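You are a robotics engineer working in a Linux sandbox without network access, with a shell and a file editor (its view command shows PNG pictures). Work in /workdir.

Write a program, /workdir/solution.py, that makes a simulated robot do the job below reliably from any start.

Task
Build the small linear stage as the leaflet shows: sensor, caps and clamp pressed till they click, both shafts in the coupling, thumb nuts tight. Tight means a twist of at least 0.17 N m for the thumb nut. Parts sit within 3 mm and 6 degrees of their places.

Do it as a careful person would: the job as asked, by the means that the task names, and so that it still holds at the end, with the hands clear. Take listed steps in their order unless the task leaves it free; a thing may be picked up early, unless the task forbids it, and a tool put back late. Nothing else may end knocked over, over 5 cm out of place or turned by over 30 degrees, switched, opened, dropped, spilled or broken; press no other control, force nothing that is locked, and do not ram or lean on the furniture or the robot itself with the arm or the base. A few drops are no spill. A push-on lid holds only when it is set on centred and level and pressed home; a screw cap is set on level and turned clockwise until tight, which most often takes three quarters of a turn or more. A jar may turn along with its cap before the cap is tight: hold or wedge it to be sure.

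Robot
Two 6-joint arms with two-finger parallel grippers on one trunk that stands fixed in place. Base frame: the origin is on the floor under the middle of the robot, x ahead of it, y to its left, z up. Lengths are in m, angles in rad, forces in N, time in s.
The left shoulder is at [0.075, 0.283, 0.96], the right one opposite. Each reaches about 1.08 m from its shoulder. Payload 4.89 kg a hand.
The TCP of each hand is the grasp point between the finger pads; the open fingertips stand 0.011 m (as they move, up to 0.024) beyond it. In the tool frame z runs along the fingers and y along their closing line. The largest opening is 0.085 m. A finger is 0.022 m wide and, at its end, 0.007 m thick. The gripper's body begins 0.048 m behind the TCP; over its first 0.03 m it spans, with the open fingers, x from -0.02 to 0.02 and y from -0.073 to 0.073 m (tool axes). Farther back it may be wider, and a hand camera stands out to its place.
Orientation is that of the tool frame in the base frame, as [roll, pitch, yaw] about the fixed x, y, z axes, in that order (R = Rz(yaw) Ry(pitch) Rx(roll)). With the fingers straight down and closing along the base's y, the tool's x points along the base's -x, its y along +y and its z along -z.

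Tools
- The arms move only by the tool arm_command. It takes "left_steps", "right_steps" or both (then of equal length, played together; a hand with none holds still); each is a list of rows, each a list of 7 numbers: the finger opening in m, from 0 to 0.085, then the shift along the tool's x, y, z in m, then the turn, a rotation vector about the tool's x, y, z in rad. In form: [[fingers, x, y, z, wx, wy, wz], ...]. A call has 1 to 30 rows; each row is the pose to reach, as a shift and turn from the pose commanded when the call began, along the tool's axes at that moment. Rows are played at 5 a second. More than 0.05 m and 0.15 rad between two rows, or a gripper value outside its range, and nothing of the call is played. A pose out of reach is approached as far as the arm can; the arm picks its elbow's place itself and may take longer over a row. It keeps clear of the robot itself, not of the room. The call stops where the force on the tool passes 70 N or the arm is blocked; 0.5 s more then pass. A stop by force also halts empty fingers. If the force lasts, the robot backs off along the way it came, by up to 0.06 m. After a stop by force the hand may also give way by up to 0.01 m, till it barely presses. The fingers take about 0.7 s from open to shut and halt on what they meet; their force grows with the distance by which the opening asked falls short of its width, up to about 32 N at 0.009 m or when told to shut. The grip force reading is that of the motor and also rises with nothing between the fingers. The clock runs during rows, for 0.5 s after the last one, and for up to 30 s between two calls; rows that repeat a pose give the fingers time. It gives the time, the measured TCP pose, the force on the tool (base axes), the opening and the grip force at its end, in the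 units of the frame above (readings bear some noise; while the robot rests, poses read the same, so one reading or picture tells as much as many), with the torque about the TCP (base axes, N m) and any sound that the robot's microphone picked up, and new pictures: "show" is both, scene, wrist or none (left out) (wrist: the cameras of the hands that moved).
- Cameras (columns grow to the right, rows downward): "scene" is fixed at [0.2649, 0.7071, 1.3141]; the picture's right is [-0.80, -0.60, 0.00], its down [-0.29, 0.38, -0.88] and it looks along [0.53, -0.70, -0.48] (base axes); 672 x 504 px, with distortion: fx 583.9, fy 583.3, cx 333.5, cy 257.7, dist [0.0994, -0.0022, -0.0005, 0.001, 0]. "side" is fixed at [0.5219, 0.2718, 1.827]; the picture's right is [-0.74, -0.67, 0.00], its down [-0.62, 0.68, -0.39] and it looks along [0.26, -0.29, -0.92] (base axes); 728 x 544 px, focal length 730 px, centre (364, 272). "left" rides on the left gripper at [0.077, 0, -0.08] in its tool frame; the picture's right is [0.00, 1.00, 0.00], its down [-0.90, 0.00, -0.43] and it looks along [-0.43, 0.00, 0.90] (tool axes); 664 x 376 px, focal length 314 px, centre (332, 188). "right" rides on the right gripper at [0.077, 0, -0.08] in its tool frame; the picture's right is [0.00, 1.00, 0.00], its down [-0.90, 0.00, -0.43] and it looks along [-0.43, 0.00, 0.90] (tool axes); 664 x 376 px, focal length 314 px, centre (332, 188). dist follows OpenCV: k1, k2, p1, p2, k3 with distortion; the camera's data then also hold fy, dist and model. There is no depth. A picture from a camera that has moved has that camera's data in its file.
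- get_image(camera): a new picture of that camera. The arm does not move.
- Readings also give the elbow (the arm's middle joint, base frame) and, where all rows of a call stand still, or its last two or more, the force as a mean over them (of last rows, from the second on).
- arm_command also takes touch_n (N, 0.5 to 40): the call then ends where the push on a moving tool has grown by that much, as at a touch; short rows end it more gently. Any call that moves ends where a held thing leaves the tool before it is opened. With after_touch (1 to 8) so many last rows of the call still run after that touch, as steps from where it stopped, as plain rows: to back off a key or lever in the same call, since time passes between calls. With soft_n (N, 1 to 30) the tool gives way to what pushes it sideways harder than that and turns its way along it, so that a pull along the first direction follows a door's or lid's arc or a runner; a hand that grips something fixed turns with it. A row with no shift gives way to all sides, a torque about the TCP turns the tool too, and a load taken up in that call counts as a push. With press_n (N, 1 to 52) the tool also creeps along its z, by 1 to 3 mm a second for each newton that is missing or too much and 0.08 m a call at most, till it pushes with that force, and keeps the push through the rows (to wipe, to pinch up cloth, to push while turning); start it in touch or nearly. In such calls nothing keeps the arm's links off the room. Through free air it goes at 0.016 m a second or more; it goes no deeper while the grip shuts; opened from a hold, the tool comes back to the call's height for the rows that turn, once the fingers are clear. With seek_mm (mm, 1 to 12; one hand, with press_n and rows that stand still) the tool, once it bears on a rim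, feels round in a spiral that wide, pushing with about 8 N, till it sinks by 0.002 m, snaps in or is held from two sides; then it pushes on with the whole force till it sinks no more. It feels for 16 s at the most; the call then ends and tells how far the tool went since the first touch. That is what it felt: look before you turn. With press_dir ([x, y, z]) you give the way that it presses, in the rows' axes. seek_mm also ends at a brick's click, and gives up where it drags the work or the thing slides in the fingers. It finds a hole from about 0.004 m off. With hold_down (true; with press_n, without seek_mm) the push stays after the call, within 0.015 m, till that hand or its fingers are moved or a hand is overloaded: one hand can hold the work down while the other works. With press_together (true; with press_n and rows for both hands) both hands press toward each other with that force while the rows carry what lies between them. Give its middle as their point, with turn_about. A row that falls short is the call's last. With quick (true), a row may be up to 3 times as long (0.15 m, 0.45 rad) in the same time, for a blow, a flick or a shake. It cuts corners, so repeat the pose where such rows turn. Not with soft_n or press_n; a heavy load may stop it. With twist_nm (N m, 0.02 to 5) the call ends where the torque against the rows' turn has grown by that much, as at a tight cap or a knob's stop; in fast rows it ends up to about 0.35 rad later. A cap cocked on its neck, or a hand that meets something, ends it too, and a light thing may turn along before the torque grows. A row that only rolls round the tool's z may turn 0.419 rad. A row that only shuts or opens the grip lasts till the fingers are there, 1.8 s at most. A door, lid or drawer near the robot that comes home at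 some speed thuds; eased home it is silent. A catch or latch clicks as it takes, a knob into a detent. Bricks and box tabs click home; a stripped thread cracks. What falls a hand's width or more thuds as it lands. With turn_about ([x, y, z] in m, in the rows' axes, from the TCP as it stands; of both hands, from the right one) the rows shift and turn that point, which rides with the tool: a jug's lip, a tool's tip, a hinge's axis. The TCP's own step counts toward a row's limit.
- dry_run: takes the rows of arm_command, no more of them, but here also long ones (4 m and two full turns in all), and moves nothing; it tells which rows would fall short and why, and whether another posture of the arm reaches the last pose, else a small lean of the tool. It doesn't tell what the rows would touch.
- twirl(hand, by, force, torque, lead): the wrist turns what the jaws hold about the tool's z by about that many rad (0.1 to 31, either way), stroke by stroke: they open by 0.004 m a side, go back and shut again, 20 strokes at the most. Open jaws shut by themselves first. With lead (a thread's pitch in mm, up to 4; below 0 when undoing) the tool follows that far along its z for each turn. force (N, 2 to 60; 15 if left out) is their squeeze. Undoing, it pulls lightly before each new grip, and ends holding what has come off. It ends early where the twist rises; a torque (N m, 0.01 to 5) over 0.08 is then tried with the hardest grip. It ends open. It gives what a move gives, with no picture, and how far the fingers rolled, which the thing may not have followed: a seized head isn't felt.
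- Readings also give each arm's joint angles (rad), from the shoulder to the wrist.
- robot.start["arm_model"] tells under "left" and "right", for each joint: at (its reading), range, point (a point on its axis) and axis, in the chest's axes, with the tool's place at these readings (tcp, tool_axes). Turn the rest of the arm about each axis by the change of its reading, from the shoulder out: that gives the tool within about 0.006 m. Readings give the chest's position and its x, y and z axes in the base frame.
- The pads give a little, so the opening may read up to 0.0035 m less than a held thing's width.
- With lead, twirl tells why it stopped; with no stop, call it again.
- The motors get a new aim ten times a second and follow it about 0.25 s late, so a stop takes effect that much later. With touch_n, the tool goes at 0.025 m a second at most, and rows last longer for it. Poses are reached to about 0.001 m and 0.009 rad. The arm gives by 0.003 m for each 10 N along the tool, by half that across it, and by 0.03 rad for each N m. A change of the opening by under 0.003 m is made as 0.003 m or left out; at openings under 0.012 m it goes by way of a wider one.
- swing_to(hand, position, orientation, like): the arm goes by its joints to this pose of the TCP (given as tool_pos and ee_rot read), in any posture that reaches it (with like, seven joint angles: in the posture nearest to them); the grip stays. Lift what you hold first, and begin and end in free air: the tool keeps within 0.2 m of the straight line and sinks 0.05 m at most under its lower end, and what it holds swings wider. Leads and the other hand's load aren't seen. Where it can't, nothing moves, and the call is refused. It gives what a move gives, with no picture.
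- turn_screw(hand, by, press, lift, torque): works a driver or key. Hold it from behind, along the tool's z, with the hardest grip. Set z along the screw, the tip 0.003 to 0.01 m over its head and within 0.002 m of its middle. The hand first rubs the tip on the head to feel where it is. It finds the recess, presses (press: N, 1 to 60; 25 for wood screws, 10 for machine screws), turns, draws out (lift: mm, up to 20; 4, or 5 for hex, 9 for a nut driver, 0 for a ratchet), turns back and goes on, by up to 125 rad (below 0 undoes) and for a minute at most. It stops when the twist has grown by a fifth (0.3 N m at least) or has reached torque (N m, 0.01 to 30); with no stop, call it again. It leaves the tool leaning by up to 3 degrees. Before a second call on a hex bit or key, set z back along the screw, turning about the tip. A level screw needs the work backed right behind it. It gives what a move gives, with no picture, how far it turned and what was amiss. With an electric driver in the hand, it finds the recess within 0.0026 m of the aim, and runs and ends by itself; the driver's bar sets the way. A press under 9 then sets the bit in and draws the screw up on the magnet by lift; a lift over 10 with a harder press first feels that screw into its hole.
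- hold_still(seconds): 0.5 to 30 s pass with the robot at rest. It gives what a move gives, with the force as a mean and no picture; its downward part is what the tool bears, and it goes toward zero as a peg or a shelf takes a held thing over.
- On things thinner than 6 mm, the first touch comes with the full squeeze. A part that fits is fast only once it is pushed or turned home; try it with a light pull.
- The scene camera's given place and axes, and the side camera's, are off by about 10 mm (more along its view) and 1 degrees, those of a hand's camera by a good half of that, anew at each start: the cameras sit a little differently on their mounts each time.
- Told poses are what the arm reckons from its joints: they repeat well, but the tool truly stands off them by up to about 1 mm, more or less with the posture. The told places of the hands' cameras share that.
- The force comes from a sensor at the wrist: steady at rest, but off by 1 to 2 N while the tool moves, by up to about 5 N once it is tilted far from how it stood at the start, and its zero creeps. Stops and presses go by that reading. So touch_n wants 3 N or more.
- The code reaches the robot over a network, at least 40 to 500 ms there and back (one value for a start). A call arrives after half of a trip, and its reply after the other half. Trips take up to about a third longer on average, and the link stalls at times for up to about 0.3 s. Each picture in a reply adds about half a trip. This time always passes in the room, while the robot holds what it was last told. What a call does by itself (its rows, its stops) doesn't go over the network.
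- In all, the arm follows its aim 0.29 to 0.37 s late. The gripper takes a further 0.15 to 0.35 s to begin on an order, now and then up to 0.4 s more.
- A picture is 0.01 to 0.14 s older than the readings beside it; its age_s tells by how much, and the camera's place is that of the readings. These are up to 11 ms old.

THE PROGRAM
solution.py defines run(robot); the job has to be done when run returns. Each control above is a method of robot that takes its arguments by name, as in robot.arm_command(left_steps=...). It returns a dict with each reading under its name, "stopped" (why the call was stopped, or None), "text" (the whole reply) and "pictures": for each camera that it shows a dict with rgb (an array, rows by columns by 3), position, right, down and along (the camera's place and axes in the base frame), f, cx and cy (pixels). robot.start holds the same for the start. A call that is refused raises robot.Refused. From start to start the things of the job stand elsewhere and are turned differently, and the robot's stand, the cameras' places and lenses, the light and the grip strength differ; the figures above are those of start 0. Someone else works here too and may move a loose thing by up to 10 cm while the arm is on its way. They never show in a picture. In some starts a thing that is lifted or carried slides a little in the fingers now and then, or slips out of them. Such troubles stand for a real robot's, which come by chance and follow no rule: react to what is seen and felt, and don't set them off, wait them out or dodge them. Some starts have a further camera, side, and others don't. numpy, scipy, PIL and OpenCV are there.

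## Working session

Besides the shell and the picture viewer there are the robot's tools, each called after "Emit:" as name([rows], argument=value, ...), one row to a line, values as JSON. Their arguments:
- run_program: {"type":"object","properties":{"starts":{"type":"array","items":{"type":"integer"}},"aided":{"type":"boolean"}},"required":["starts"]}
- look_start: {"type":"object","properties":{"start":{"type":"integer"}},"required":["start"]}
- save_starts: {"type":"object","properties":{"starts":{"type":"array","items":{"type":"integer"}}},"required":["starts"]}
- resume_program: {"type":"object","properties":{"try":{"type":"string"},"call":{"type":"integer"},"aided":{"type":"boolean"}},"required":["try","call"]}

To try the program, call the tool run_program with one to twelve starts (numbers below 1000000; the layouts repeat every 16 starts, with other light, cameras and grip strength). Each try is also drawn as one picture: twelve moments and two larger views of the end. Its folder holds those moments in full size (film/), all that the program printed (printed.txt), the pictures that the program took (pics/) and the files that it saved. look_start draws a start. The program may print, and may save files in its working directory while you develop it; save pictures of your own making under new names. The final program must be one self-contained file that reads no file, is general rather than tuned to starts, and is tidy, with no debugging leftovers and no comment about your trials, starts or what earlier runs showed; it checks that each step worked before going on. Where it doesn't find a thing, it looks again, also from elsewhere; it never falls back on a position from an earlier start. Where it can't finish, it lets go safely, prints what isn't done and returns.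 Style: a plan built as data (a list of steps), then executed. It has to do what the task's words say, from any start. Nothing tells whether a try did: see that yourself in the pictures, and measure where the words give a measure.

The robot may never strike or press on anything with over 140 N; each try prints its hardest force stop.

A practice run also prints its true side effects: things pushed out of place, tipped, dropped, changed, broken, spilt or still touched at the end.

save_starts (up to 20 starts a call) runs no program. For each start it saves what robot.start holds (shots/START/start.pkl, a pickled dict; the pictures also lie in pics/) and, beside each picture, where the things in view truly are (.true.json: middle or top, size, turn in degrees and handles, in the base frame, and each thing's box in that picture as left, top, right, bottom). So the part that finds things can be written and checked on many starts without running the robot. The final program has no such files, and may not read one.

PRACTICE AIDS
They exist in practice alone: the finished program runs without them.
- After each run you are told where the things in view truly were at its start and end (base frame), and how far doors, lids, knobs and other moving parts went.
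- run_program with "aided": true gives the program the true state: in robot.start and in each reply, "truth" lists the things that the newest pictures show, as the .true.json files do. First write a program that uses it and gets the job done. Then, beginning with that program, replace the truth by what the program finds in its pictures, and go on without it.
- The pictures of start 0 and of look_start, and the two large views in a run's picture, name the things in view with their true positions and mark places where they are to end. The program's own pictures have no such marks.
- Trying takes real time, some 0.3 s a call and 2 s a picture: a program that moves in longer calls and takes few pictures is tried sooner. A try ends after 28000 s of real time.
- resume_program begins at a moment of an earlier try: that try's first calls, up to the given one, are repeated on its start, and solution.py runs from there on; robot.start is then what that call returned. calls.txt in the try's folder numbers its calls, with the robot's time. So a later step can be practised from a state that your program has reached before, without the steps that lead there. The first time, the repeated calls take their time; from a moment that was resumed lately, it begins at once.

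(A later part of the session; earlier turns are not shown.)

View /workdir/dev/m1.png

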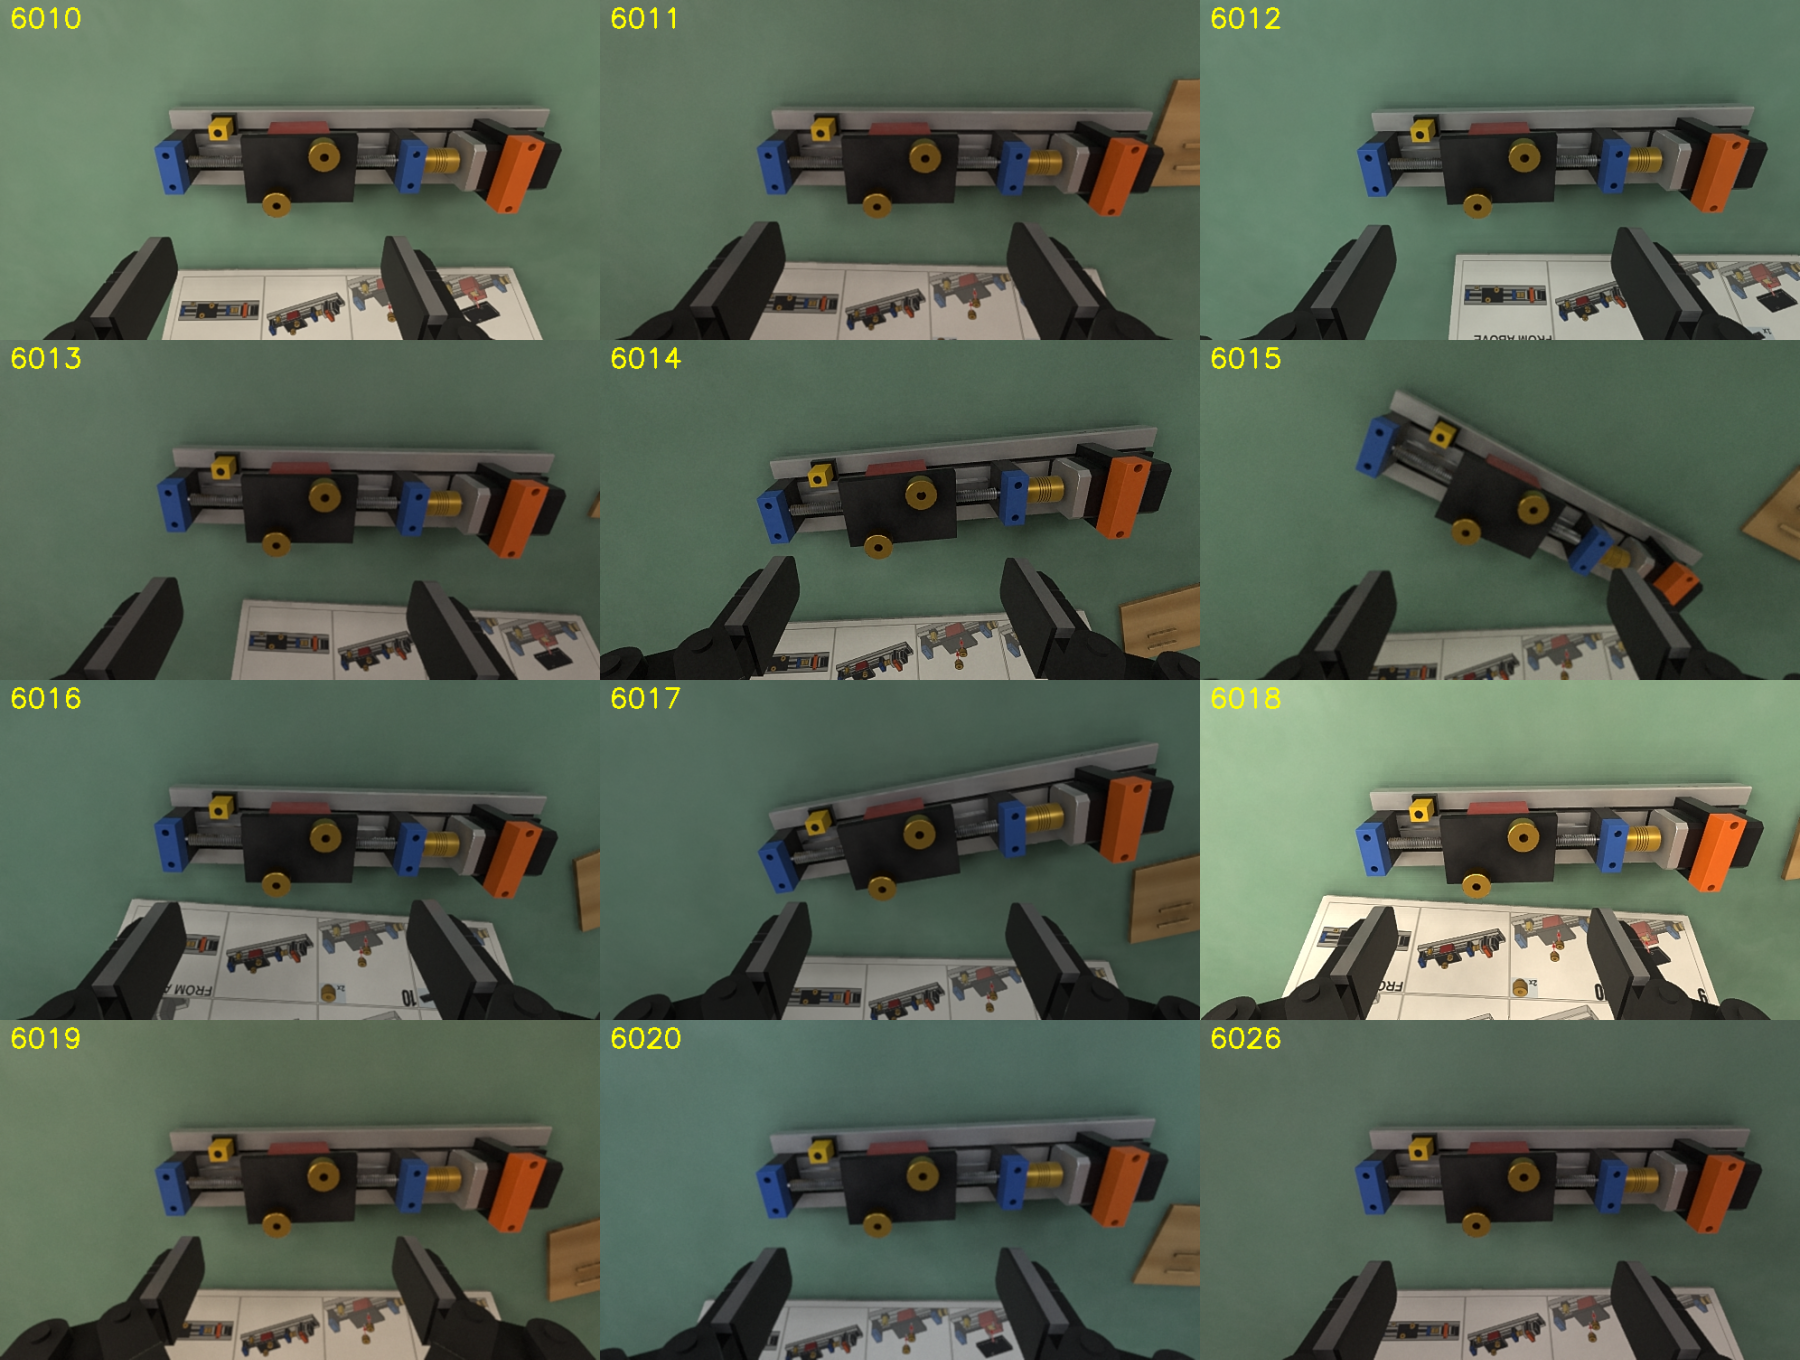

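```bash
cd /workdir && ls runs/025_start6020 && head -5 runs/025_start6020/calls.txt | cut -c1-250 && grep -c . runs/025_start6020/calls.txt; grep -i twirl runs/025_start6020/calls.txt | cut -c1-300; for d in runs/025_*; do echo $d snaps $(grep -ci 'snap' $d/calls.txt) pops $(grep -ci 'pop' $d/calls.txt) thuds $(grep -ci thud $d/calls.txt) torque $(grep -ci 'torque asked' $d/calls.txt); done; awk 'length>125{print FNR": "$0}' solution.py
```

```text
calls.txt
film
film.png
pics
printed.txt
solution.py
1 0.2 s get_image
2 0.5 s get_image
3 3.9 s arm_command
4 7.9 s arm_command
5 8.1 s get_image
388
347 914.1 s twirl
348 984.7 s twirl
349 999.3 s twirl
376 1122.7 s twirl
377 1192.7 s twirl
378 1207.7 s twirl
runs/025_start6010 snaps 0 pops 0 thuds 0 torque 0
runs/025_start6011 snaps 0 pops 0 thuds 0 torque 0
runs/025_start6012 snaps 0 pops 0 thuds 0 torque 0
runs/025_start6013 snaps 0 pops 0 thuds 0 torque 0
runs/025_start6014 snaps 0 pops 0 thuds 0 torque 0
runs/025_start6015 snaps 0 pops 0 thuds 0 torque 0
runs/025_start6016 snaps 0 pops 0 thuds 0 torque 0
runs/025_start6017 snaps 0 pops 0 thuds 0 torque 0
runs/025_start6018 snaps 0 pops 0 thuds 0 torque 0
runs/025_start6019 snaps 0 pops 0 thuds 0 torque 0
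runs/025_start6020 snaps 0 pops 0 thuds 0 torque 0
runs/025_start6026 snaps 0 pops 0 thuds 0 torque 0
683:     (top, colour, _), (bottom, _, _) = (shape.cast(eye @ rest[:3, :3], (places - eye) @ rest[:3, :3]) for eye in (9 * Z, -9 * Z))
808:             if len(distinct) < count and all(np.greater(kind.gap(place, other), (4 * MM, 12 * DEG)).any() for other in distinct):
944:         self.tool = pose(reply[f"{self.name}_tool_pos"], Rotation.from_euler("xyz", reply[f"{self.name}_ee_rot"]).as_rotvec())
1180:             ground = Shape(box(TABLE, *np.transpose(self.top) / MM, (-20, -1)), box(GREY, both(2000), both(2000), (-30, -20)))
1215:         """Looks for a thing at its last place from near by, and from three sides if in doubt. Returns whether it was found."""
1481:             options.append((cost + np.dot(gap(tool, hand.aim), (1, 0.2)) + lean_of(tool) + 200 * drop, shifted(tool, drop * Z)))
```

```bash
cd /workdir && cat dev/src/20_view.py dev/src/25_fit.py
```

```text
# ---------------------------------------------------------------- pictures

NEUTRAL = GREY, BLACK, STEEL
LIKENESS = np.eye(UNSEEN + 1, dtype=np.float32)
LIKENESS[[GREY, BLACK, RED, ORANGE, GOLD], [BLACK, GREY, BLACK, WOOD, WOOD]] = 0.3, 0.3, 0.6, 0.3, 0.4
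LIKENESS[[WOOD, WOOD, STEEL, STEEL, STEEL], [GOLD, BLACK, GREY, BLACK, TABLE]] = 0.5, 0.6, 1, 1, 0.5


def classify(image):
    """Each pixel's colour class."""
    hue, saturation, value = cv2.split(cv2.cvtColor(cv2.GaussianBlur(image, (0, 0), 0.8), cv2.COLOR_RGB2HSV))
    hue = (hue + 60) % 360 - 60
    vivid = (saturation > 0.36) & (saturation * value > 15)
    green = (saturation > 0.13) & (abs(hue - 145) < 45) & (value > 45)
    return np.select([vivid & (hue < 13), vivid & (hue < 27), vivid & (hue + 40 * saturation < 60),
                      vivid & (hue < 75), vivid & (hue > 190), green, value < 58],
                     [RED, ORANGE, WOOD, GOLD, BLUE, TABLE, BLACK], GREY)


class View:
    """A hand camera's picture, balanced on the table's colour, with the tool's pose when it was taken."""

    def __init__(self, hand, picture, tool, opening):
        self.hand, self.tool, self.opening = hand, tool, opening
        self.focal = picture["f"]
        self.centre = np.array([picture["cx"], picture["cy"]]) - 0.5
        self.size = np.array(picture["rgb"].shape[1::-1])
        image = picture["rgb"].astype(np.float32)
        self.image = image * np.float32(COLOURS[TABLE] / self.table_colour(image))
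        self.classes = classify(self.image)

    def table_colour(self, image):
        """The commonest greenish colour, which the hand remembers for pictures that show little of the table."""
        patches = cv2.resize(image, None, fx=1 / 8, fy=1 / 8, interpolation=cv2.INTER_AREA).reshape(-1, 3) + 0.1
        tints = patches[:, ::2] / patches[:, 1:2]
        if self.hand.table_colour is None:
            table = (tints.mean(1) < 0.9) & (tints.max(1) < 0.98) & (patches[:, 1] > 45)
        else:
            table = np.abs(tints - self.hand.table_colour[::2] / self.hand.table_colour[1]).max(1) < 0.05
        if table.mean() > 0.03:
            self.hand.table_colour = np.median(patches[table], 0)
        return COLOURS[TABLE] if self.hand.table_colour is None else self.hand.table_colour

    @property
    def camera(self):
        return self.tool @ self.hand.mount

    def pixels(self, points):
        """Where points of the camera's frame lie in the picture."""
        return points[..., :2] / np.maximum(points[..., 2:], 1e-3) * self.focal + self.centre

    def inside(self, pixels, margin=0):
        return np.all((pixels >= margin) & (pixels <= self.size - 1 - margin), axis=-1)

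    def render(self, bodies, pixels):
        """The depth and colour that these (shape, pose) pairs would show at the pixels."""
        rays = np.c_[(pixels - self.centre) / self.focal, np.ones(len(pixels))]
        depth, colour = np.full(len(rays), np.inf), np.full(len(rays), TABLE)
        for shape, place in bodies:
            camera = inverse(place) @ self.camera
            reach, tint, _ = shape.cast(camera[:3, 3], rays @ camera[:3, :3].T)
            colour = np.where(reach < depth, tint, colour)
            depth = np.minimum(reach, depth)
        return depth, colour

    @property
    def fingers(self):
        return gripper(self.opening), self.tool

    @cached_property
    def open_classes(self):
        """The colour classes, with the fingers and the picture's rim marked as unseen."""
        grid = np.stack(np.meshgrid(*[np.arange(2, size, 4) for size in self.size]), -1)
        hidden = np.isfinite(self.render([self.fingers], grid.reshape(-1, 2))[0]).reshape(grid.shape[:2])
        hidden = cv2.resize(cv2.dilate(np.uint8(hidden), None), self.size, interpolation=cv2.INTER_NEAREST)
        return np.pad(np.where(hidden, UNSEEN, self.classes)[1:-1, 1:-1], 1, constant_values=UNSEEN).astype(np.uint8)

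    def classes_at(self, places, offsets=np.zeros((1, 3))):
        """The colour class seen at each of the places plus each of the offsets, both in the base's axes."""
        lens = np.array([[self.focal, 0, self.centre[0] + 0.5], [0, self.focal, self.centre[1] + 0.5], [0, 0, 1]])
        matrix = lens @ self.camera[:3, :3].T
        x, y, z = np.float32(matrix @ (places - self.camera[:3, 3]).T)[:, :, None] + np.float32(matrix @ offsets.T)[:, None]
        column, row = (np.clip(value / np.maximum(z, 1e-3), 0, size - 1).astype(np.int32)
                       for value, size in zip((x, y), self.size))
        return self.open_classes[row, column]


def sample(image, pixels):
    """The image's values at a table of pixel places."""
    return cv2.remap(image, pixels.astype(np.float32), None, cv2.INTER_LINEAR, borderMode=cv2.BORDER_REPLICATE)


def find_edges(view, pixels, normals, left, right, reach):
    """How far along each normal the step from one colour to the other lies, and how plain it is (0 to 1)."""
    steps = np.arange(-reach - 1.5, reach + 1.6, 0.5)
    lines = pixels[:, None] + steps[:, None] * normals[:, None]
    along = (normals[:, ::-1] * [1, -1])[:, None]
    profile = sum(sample(view.image, lines + k * along) for k in (-1, 0, 1)) / 3
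    slope = (profile[:, 4:] - profile[:, :-4] + 2 * (profile[:, 3:-1] - profile[:, 1:-3])) / 4
    tinted = ~(np.isin(left, NEUTRAL) & np.isin(right, NEUTRAL))
    shiny = np.maximum(left, right) == STEEL
    slope = np.where((shiny & tinted)[:, None, None], 2.5 * (slope - slope.mean(2, keepdims=True)), slope)
    wanted = COLOURS[right] - COLOURS[left]
    wanted = unit(wanted - 0.9 * tinted[:, None] * wanted.mean(1, keepdims=True))
    strength = np.linalg.norm(slope, axis=2)
    either_way = (left == right) | shiny & ~tinted
    agreement = np.maximum(np.einsum("nsc,nc->ns", slope, wanted), 0.3 * strength * either_way[:, None])
    places = steps[3:-3]
    peak = (strength[:, 1:-1] >= strength[:, :-2]) & (strength[:, 1:-1] > strength[:, 2:])
    merit = peak * np.maximum(agreement[:, 1:-1], 0)
    best = (merit * np.exp(-0.7 * (places / reach) ** 2)).argmax(1)
    rows = np.arange(len(best))
    before, top, after = (strength[rows, best + k] for k in range(3))
    offsets = places[best] + 0.25 * np.clip((after - before) / np.maximum(2 * top - before - after, 1e-6), -1, 1)
    return offsets, np.clip((merit[rows, best] - 1.5) / 6, 0, 1)


# ---------------------------------------------------------------- fitting shapes to pictures

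ON_TABLE = np.array([0.02, 0.02, 0.0004, 0.002, 0.002, 0.5])
ANY_WAY = np.repeat([0.01, 0.3], 3)
VOXEL = 2.5 * MM


class Outline:
    """The edges of a shape that a view shows, given the other bodies that may hide them."""

    def __init__(self, view, shape, place, others):
        self.view = view
        self.points, self.runs, self.left, self.right = shape.outline((inverse(place) @ view.camera)[:3, 3], view.focal, 3)
        points, pixels, normals = self.project(place)
        shown = view.inside(pixels, 4) & (points[:, 2] > 0.03)
        for colours, side in ((self.left, -2), (self.right, 2)):
            depth, behind = view.render(others, pixels + side * normals)
            shown &= depth > points[:, 2] - 3 * MM
            np.copyto(colours, behind, where=colours == TABLE)
        self.share = shown.mean() if len(shown) else 0.0
        self.points, self.runs, self.left, self.right = (a[shown] for a in (self.points, self.runs, self.left, self.right))

    def project(self, place):
        seen = inverse(self.view.camera) @ place
        points = carry(seen, self.points)
        pixels = self.view.pixels(points)
        along = unit(self.view.pixels(carry(seen, self.points + 0.1 * MM * self.runs)) - pixels)
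        return points, pixels, along[:, ::-1] * [-1, 1]

    def measure(self, place, reach):
        """How the points' pixels change with the shape's pose and with the camera's, their errors and weights."""
        points, pixels, normals = self.project(place)
        errors, weights = find_edges(self.view, pixels, normals, self.left, self.right, reach)
        slope = np.c_[normals, -np.sum(normals * points[:, :2], 1) / points[:, 2]] * self.view.focal / points[:, 2:]
        based = slope @ self.view.camera[:3, :3].T
        by_place = np.c_[based, np.cross(self.points @ place[:3, :3].T, based)]
        return by_place, -np.c_[slope, np.cross(points, slope)], errors, weights

    def sharpness(self, place):
        """How plainly each point's edge shows (0 to 1), and how plainly it is expected to."""
        *_, errors, weights = self.measure(place, 3)
        return np.minimum(2 * weights, 1) * np.exp(-errors ** 2 / 2), np.where(self.left != self.right, 1, 0.2)


def robust_step(slopes, errors, weights, stiffness, strain, reach):
    """The change that best explains the errors, heedless of outliers, against a spring that is already strained."""
    change = np.zeros(len(strain))
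    for scale in np.array([1, 0.6, 0.4, 0.3]) * reach:
        weighted = slopes.T * (weights / (1 + ((errors - slopes @ change) / scale) ** 2))
        change = np.linalg.solve(weighted @ slopes + stiffness, weighted @ errors - stiffness @ strain)
    return change


def outlines(views, shape, place, others):
    found = (Outline(view, shape, place, [view.fingers, *others]) for view in views)
    return [outline for outline in found if len(outline.points) > 5]


def fit(shape, place, views, others, spread=ON_TABLE, axes=np.eye(3), reach=6):
    """The pose near this one that fits the views best. spread is its doubt along and about the axes."""
    axes = np.kron(np.eye(2), axes)
    stiffness, strain = axes / spread ** 2 @ axes.T, np.zeros(6)
    for reaches in ((reach, reach, (reach + 2) // 2), (3, 2, 2)):
        edges = outlines(views, shape, place, others)
        for span in reaches if edges else ():
            slopes, _, errors, weights = map(np.concatenate, zip(*[edge.measure(place, span) for edge in edges]))
            change = robust_step(slopes, errors, weights, stiffness, strain, span)
            place, strain = nudged(place, change), strain + change
    return place


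def judge(shape, place, views, others, enough=0.25):
    """How well the views bear out the shape at this pose, from 0 to 1; less if they do not show enough of it."""
    scores, shares = [], []
    for edge in outlines(views, shape, place, others):
        view, pixels = edge.view, edge.project(place)[1]
        sharp, expected = edge.sharpness(place)
        step = int(np.sqrt(np.prod(np.ptp(pixels, axis=0)) / 1500)) + 1
        spans = [np.arange(int(low), int(high) + 1, step) for low, high in zip(pixels.min(0), pixels.max(0))]
        grid = np.stack(np.meshgrid(*spans), -1).reshape(-1, 2)
        depth, colour = view.render([(shape, place)], grid)
        shown = depth < view.render([view.fingers, *others], grid)[0]
        alike = LIKENESS[colour, view.classes[grid[:, 1], grid[:, 0]]][shown].sum() / max(shown.sum(), 1)
        scores.append(np.average(sharp, weights=expected) * alike)
        shares.append(edge.share)
    return np.dot(scores, shares) / max(sum(shares), enough)


def edges_borne_out(shape, place, views, others):
    """About how many more of the shape's edge points the views bear out than not."""
    found = (edge.sharpness(place) for edge in outlines(views, shape, place, others))
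    return sum((sharp - 0.4) @ expected for sharp, expected in found)


def probes(shape, rest):
    """Points in and round a resting shape, about its origin, with the colours that they show from above."""
    random = np.random.default_rng(0)
    corners = shape.corners @ rest[:3, :3].T
    margin = 3 * MM + 0.3 * min(np.ptp(corners[:, 2]), 0.04)
    places = random.uniform(corners.min(0) - 2 * margin, corners.max(0) + 2 * margin, (6000, 3))
    places[:, 2] = corners[:, 2].min() + min(np.ptp(corners[:, 2]) / 2, 0.012)
    (top, colour, _), (bottom, _, _) = (shape.cast(eye @ rest[:3, :3], (places - eye) @ rest[:3, :3]) for eye in (9 * Z, -9 * Z))
    inner = np.flatnonzero(np.isfinite(top + bottom))
    outer = np.flatnonzero(np.isinf(top) & (abs(shape.distance(places @ rest[:3, :3]) / margin - 1) < 0.3))[:48]
    rim = inner[np.linalg.norm(places[outer, None] - places[inner[:400]], axis=2).argmin(1)]
    top, bottom = (eye + reach[inner] * (places[inner, 2] - eye) for eye, reach in ((9, top), (-9, bottom)))
    places[inner, 2] = top + (bottom - top) * random.random(len(inner)) ** 2
    order = np.c_[inner[-len(outer):], rim, outer].ravel()
    return places[order], colour[order]


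def candidates(kind, rest, views, region, others, count):
    """The resting poses within a region (low and high corner) whose colours match the views best."""
    points, colours = probes(kind.shape, rest)
    step = np.clip((kind.shape.high - kind.shape.low).min() / 10, 2.5 * MM, 12 * MM)
    places = np.stack(np.meshgrid(*map(np.arange, *region, (step, step)), rest[2, 3]), -1).reshape(-1, 3)
    middle = points[colours != TABLE].mean(0, keepdims=True) * Z
    seen = np.array([view.classes_at(places, middle)[:, 0] for view in views])
    distances = np.linalg.norm(points[:, :2], axis=1) + (colours == TABLE)
    central = colours[distances < max(np.sort(distances)[6], 9 * MM)]
    likely = np.isin(seen, central).any(0) & ~(seen == TABLE).any(0)
    places, seen = places[likely], seen[:, likely]
    for view, classes in zip(views, seen):
        ahead = carry(inverse(view.camera), places + middle)
        classes[view.render(others, view.pixels(ahead))[0] < ahead[:, 2]] = UNSEEN
    worth = np.where(colours[:, None] == TABLE, 0.4 * ~np.isin(np.arange(UNSEEN + 1), colours), 0) + LIKENESS[colours]
    worth[:, UNSEEN] = 0

    def scores(chosen, turned):
        total, weight = np.zeros(len(chosen)), np.full(len(chosen), 0.1 * len(turned))
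        for view, classes in zip(views, seen):
            shown = classes[chosen] != UNSEEN
            found = view.classes_at(places[chosen[shown]], turned)
            total[shown] += worth[np.arange(len(turned)), found].sum(1)
            weight[shown] += (found != UNSEEN).sum(1)
        return total / weight

    repeats = sum(np.allclose(rest[2, :3] @ symmetry[:3, :3], rest[2, :3]) for symmetry in kind.symmetries)
    found = []
    for yaw in np.arange(0, 2 * np.pi / repeats, min(2 * step / kind.shape.radius, 15 * DEG)):
        turned, chosen = carry(pose(turn=yaw * Z), points), np.arange(len(places))
        for used, kept in ((12, 500), (48, 60), (len(points), 30)):
            score = scores(chosen, turned[:used])
            best = np.argsort(-score)[:kept]
            chosen, score = chosen[best], score[best]
        found += [(value, index, yaw) for value, index in zip(score, chosen) if value > 0.45]
    distinct = []
    for _, index, yaw in sorted(found, reverse=True):
        place = pose(places[index] * (1, 1, 0), yaw * Z) @ rest
        near = [other for other in distinct if gap(place, other)[0] < 0.01 + 0.2 * kind.shape.radius]
        if len(near) < 4 and all(kind.gap(place, other)[1] > 25 * DEG for other in near):
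            distinct.append(place)
        if len(distinct) == count:
            break
    return distinct


def detect(kind, rests, views, region, others):
    """The (score, pose) pairs at which the views may show a thing of this kind, best first."""
    found = []
    for rest in rests:
        for place in candidates(kind, rest, views, region, others, 12):
            if kind.shape.radius > 0.1:
                place = fit(kind.shape, place, views, others, reach=14)
            place = fit(kind.shape, place, views, others)
            if not any(touches((kind.shape, place), other, -2.5 * MM) for other in others):
                found.append((judge(kind.shape, place, views, others), place))
    found.sort(key=first_of, reverse=True)
    return [best_way_round(kind, found[0][1], views, others)] + found[1:] if found else []


def evidence(colours, points, views, others):
    """How much the views speak for an unknown thing of each of these colours at each of the points."""
    total = np.zeros((len(colours), len(points)), np.float32)
    for view in views:
        ahead, seen = carry(inverse(view.camera), points), view.classes_at(points)[:, 0]
        rows = (np.c_[np.arange(0, view.size[0], 2), np.full(view.size[0] // 2, row)] for row in range(0, view.size[1], 2))
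        depth, known = map(np.array, zip(*[view.render(others, row + 0.5) for row in rows]))
        column, row = (np.clip(view.pixels(ahead) + 0.5, 0, view.size - 1) // 2).astype(int).T
        shown = (seen != UNSEEN) & (depth[row, column] > ahead[:, 2])
        total += shown * (LIKENESS[colours][:, seen] * (2 - LIKENESS[known[row, column], seen]) - 1)
    return total


def fallen_candidates(shape, views, region, others):
    """Poses of any tilt and height within a region, found by climbing toward the shape's colours; best first."""
    random = np.random.default_rng(0)
    points, colours = shape.skin(random, 120)
    colours, layers = np.unique(colours, return_inverse=True)
    low, high = np.r_[region[0], TABLE_Z - VOXEL], np.r_[region[1], TABLE_Z + 0.13]
    grid = np.stack(np.meshgrid(*map(np.arange, low, high, [VOXEL] * 3), indexing="ij"), -1).astype(np.float32)
    worth = evidence(colours, grid.reshape(-1, 3), views, others).reshape(-1, *grid.shape[:3])
    worth[..., 0] = -len(views)
    worth = gaussian_filter(worth, (0, 0.7, 0.7, 0.7))

    def scores(places, turns, used):
        spots = (places[:, None] + np.einsum("nij,pj->npi", turns.as_matrix(), points[:used]) - low) / VOXEL + 0.5
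        sights = sum(abs(turns.apply(unit(view.camera[:3, 3] - places), inverse=True)) for view in views)
        area = sights @ (1 / (shape.high - shape.low))
        return area * worth[(layers[:used, None], *np.clip(spots, 0, np.array(grid.shape[:3]) - 1).astype(int).T)].mean(0)

    chance = np.maximum(worth.reshape(len(colours), -1), 0).astype(float) ** 4 + 1e-12
    anchors = [random.choice(np.flatnonzero(layers == layer), 30000) for layer in range(len(colours))]
    seeds = [random.choice(len(odds), 30000, p=odds / odds.sum()) for odds in chance]
    turns = Rotation.random(30000 * len(colours), random)
    places = grid.reshape(-1, 3)[np.ravel(seeds)] - turns.apply(points[np.ravel(anchors)])
    best = np.argsort(-scores(places, turns, 40))[:200]
    for size in np.geomspace(7 * MM, 0.7 * MM, 40):
        copies = np.repeat(best, 12)
        change = random.normal(0, size, (len(copies), 6)) * (np.arange(len(copies)) % 12 / 11)[:, None]
        places = places[copies] + change[:, :3]
        turns = turns[copies] * Rotation.from_rotvec(change[:, 3:] / np.sqrt(points.var(0).sum() - points.var(0)))
        score = scores(places, turns, len(points)).reshape(-1, 12)
        best = (12 * np.arange(len(score)) + score.argmax(1))[np.argsort(-score.max(1))]
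    return [pose(places[index], turns[index].as_rotvec()) for index in best]


def detect_fallen(kind, views, region, others):
    """The (score, pose) pairs at which views from several sides may show a thing that lies on or against others."""
    def score(place):
        inside = any(touches((kind.shape, place), other, -4.5 * MM) for other in others)
        return judge(kind.shape, place, views, others) * (0.5 if inside else 1)

    def refine(places, count, reach):
        distinct = []
        for place in places:
            if len(distinct) < count and all(np.greater(kind.gap(place, other), (4 * MM, 12 * DEG)).any() for other in distinct):
                distinct.append(place)
        fitted = [fit(kind.shape, place, views, others, ANY_WAY, reach=reach) for place in distinct]
        return sorted(fitted, key=lambda place: -score(place))

    best = refine(refine(fallen_candidates(kind.shape, views, region, others), 30, 8), 8, 6)
    middle = np.mean(np.percentile(kind.shape.cloud, (10, 90), axis=0), 0)
    flips = [best[0] @ pose(middle, turn) @ pose(-middle) for turn in Rotation.create_group("O").as_rotvec()]
    return [(score(place), place) for place in refine(refine(best[:3] + flips, 30, 6), 3, 4)]


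def best_way_round(kind, place, views, others):
    """The (score, pose) that fits best among this pose and its quarter turns about the vertical."""
    ways = []
    for way in (nudged(place, np.r_[0, 0, 0, quarter * QUARTER * Z]) for quarter in range(4)):
        if all(kind.gap(way, other)[1] > 20 * DEG for other in ways):
            ways.append(way)
    fitted = [fit(kind.shape, way, views, others) for way in ways]
    return max(((judge(kind.shape, way, views, others), way) for way in fitted), key=first_of)


def table_top(views):
    """The low and the high corner of the table as the views show it."""
    grid = np.stack(np.meshgrid(np.arange(0.3, 1.5, 0.01), np.arange(-1.1, 1.1, 0.01), TABLE_Z), -1)[:, :, 0]
    green = np.any([view.classes_at(grid.reshape(-1, 3)) == TABLE for view in views], 0).reshape(grid.shape[:2])
    _, patches, sizes, _ = cv2.connectedComponentsWithStats(cv2.morphologyEx(np.uint8(green), cv2.MORPH_OPEN, None))
    top = grid[patches == 1 + sizes[1:, cv2.CC_STAT_AREA].argmax()]
    return top[:, :2].min(0), top[:, :2].max(0)


# ---------------------------------------------------------------- the hand cameras' true places

def find_pads(hand, views):
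    """Shifts the camera's mount to where the open pads' edges show in all of the views."""
    greys = [cv2.GaussianBlur(np.log(view.image.mean(2) + 20), (0, 0), 1.5) for view in views]
    slopes = [np.dstack(np.gradient(grey)[::-1]) for grey in greys]
    points, _, normals = Outline(views[0], PADS, views[0].tool, []).project(views[0].tool)
    points, normals = points[::3], np.float32(normals[::3])
    shifts = np.array(list(product(range(-15, 16), range(-15, 16), range(-28, 29, 2)))) * MM
    pixels = views[0].pixels(points - shifts[:, None])
    score = sum(np.minimum(abs(np.einsum("spc,pc->sp", sample(slope, pixels), normals)), 0.08).sum(1) for slope in slopes)
    hand.mount = hand.mount @ pose(shifts[score.argmax()])


def calibrate(hand, views, things):
    """Fits the camera's mount, and the things' poses with it, to the open pads and the things in the views."""
    spread = np.r_[[0.02] * 3, [0.01] * 3, np.tile(ON_TABLE, len(things))]
    strain = np.zeros(len(spread))
    for reaches in ((5, 4, 3), (3, 2, 2)):
        edges = [(None, Outline(view, PADS, view.tool, [])) for view in views]
        for index, thing in enumerate(things):
            others = [other.body for other in things if other is not thing]
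            edges += [(index, edge) for edge in outlines(views, *thing.body, others)]
        for reach in reaches:
            rows = []
            for index, edge in edges:
                place = edge.view.tool if index is None else things[index].place
                by_place, by_mount, errors, weights = edge.measure(place, reach)
                slopes = np.zeros((len(errors), len(things) + 1, 6))
                slopes[:, 0] = by_mount
                if index is not None:
                    slopes[:, index + 1] = by_place
                rows.append((slopes.reshape(len(errors), -1), errors, weights / (len(views) if index is None else 1)))
            change = robust_step(*map(np.concatenate, zip(*rows)), np.diag(spread ** -2), strain, reach)
            strain += change
            hand.mount = hand.mount @ pose(change[:3], change[3:6])
            for thing, part in zip(things, change[6:].reshape(-1, 6)):
                thing.place = nudged(thing.place, part)
```

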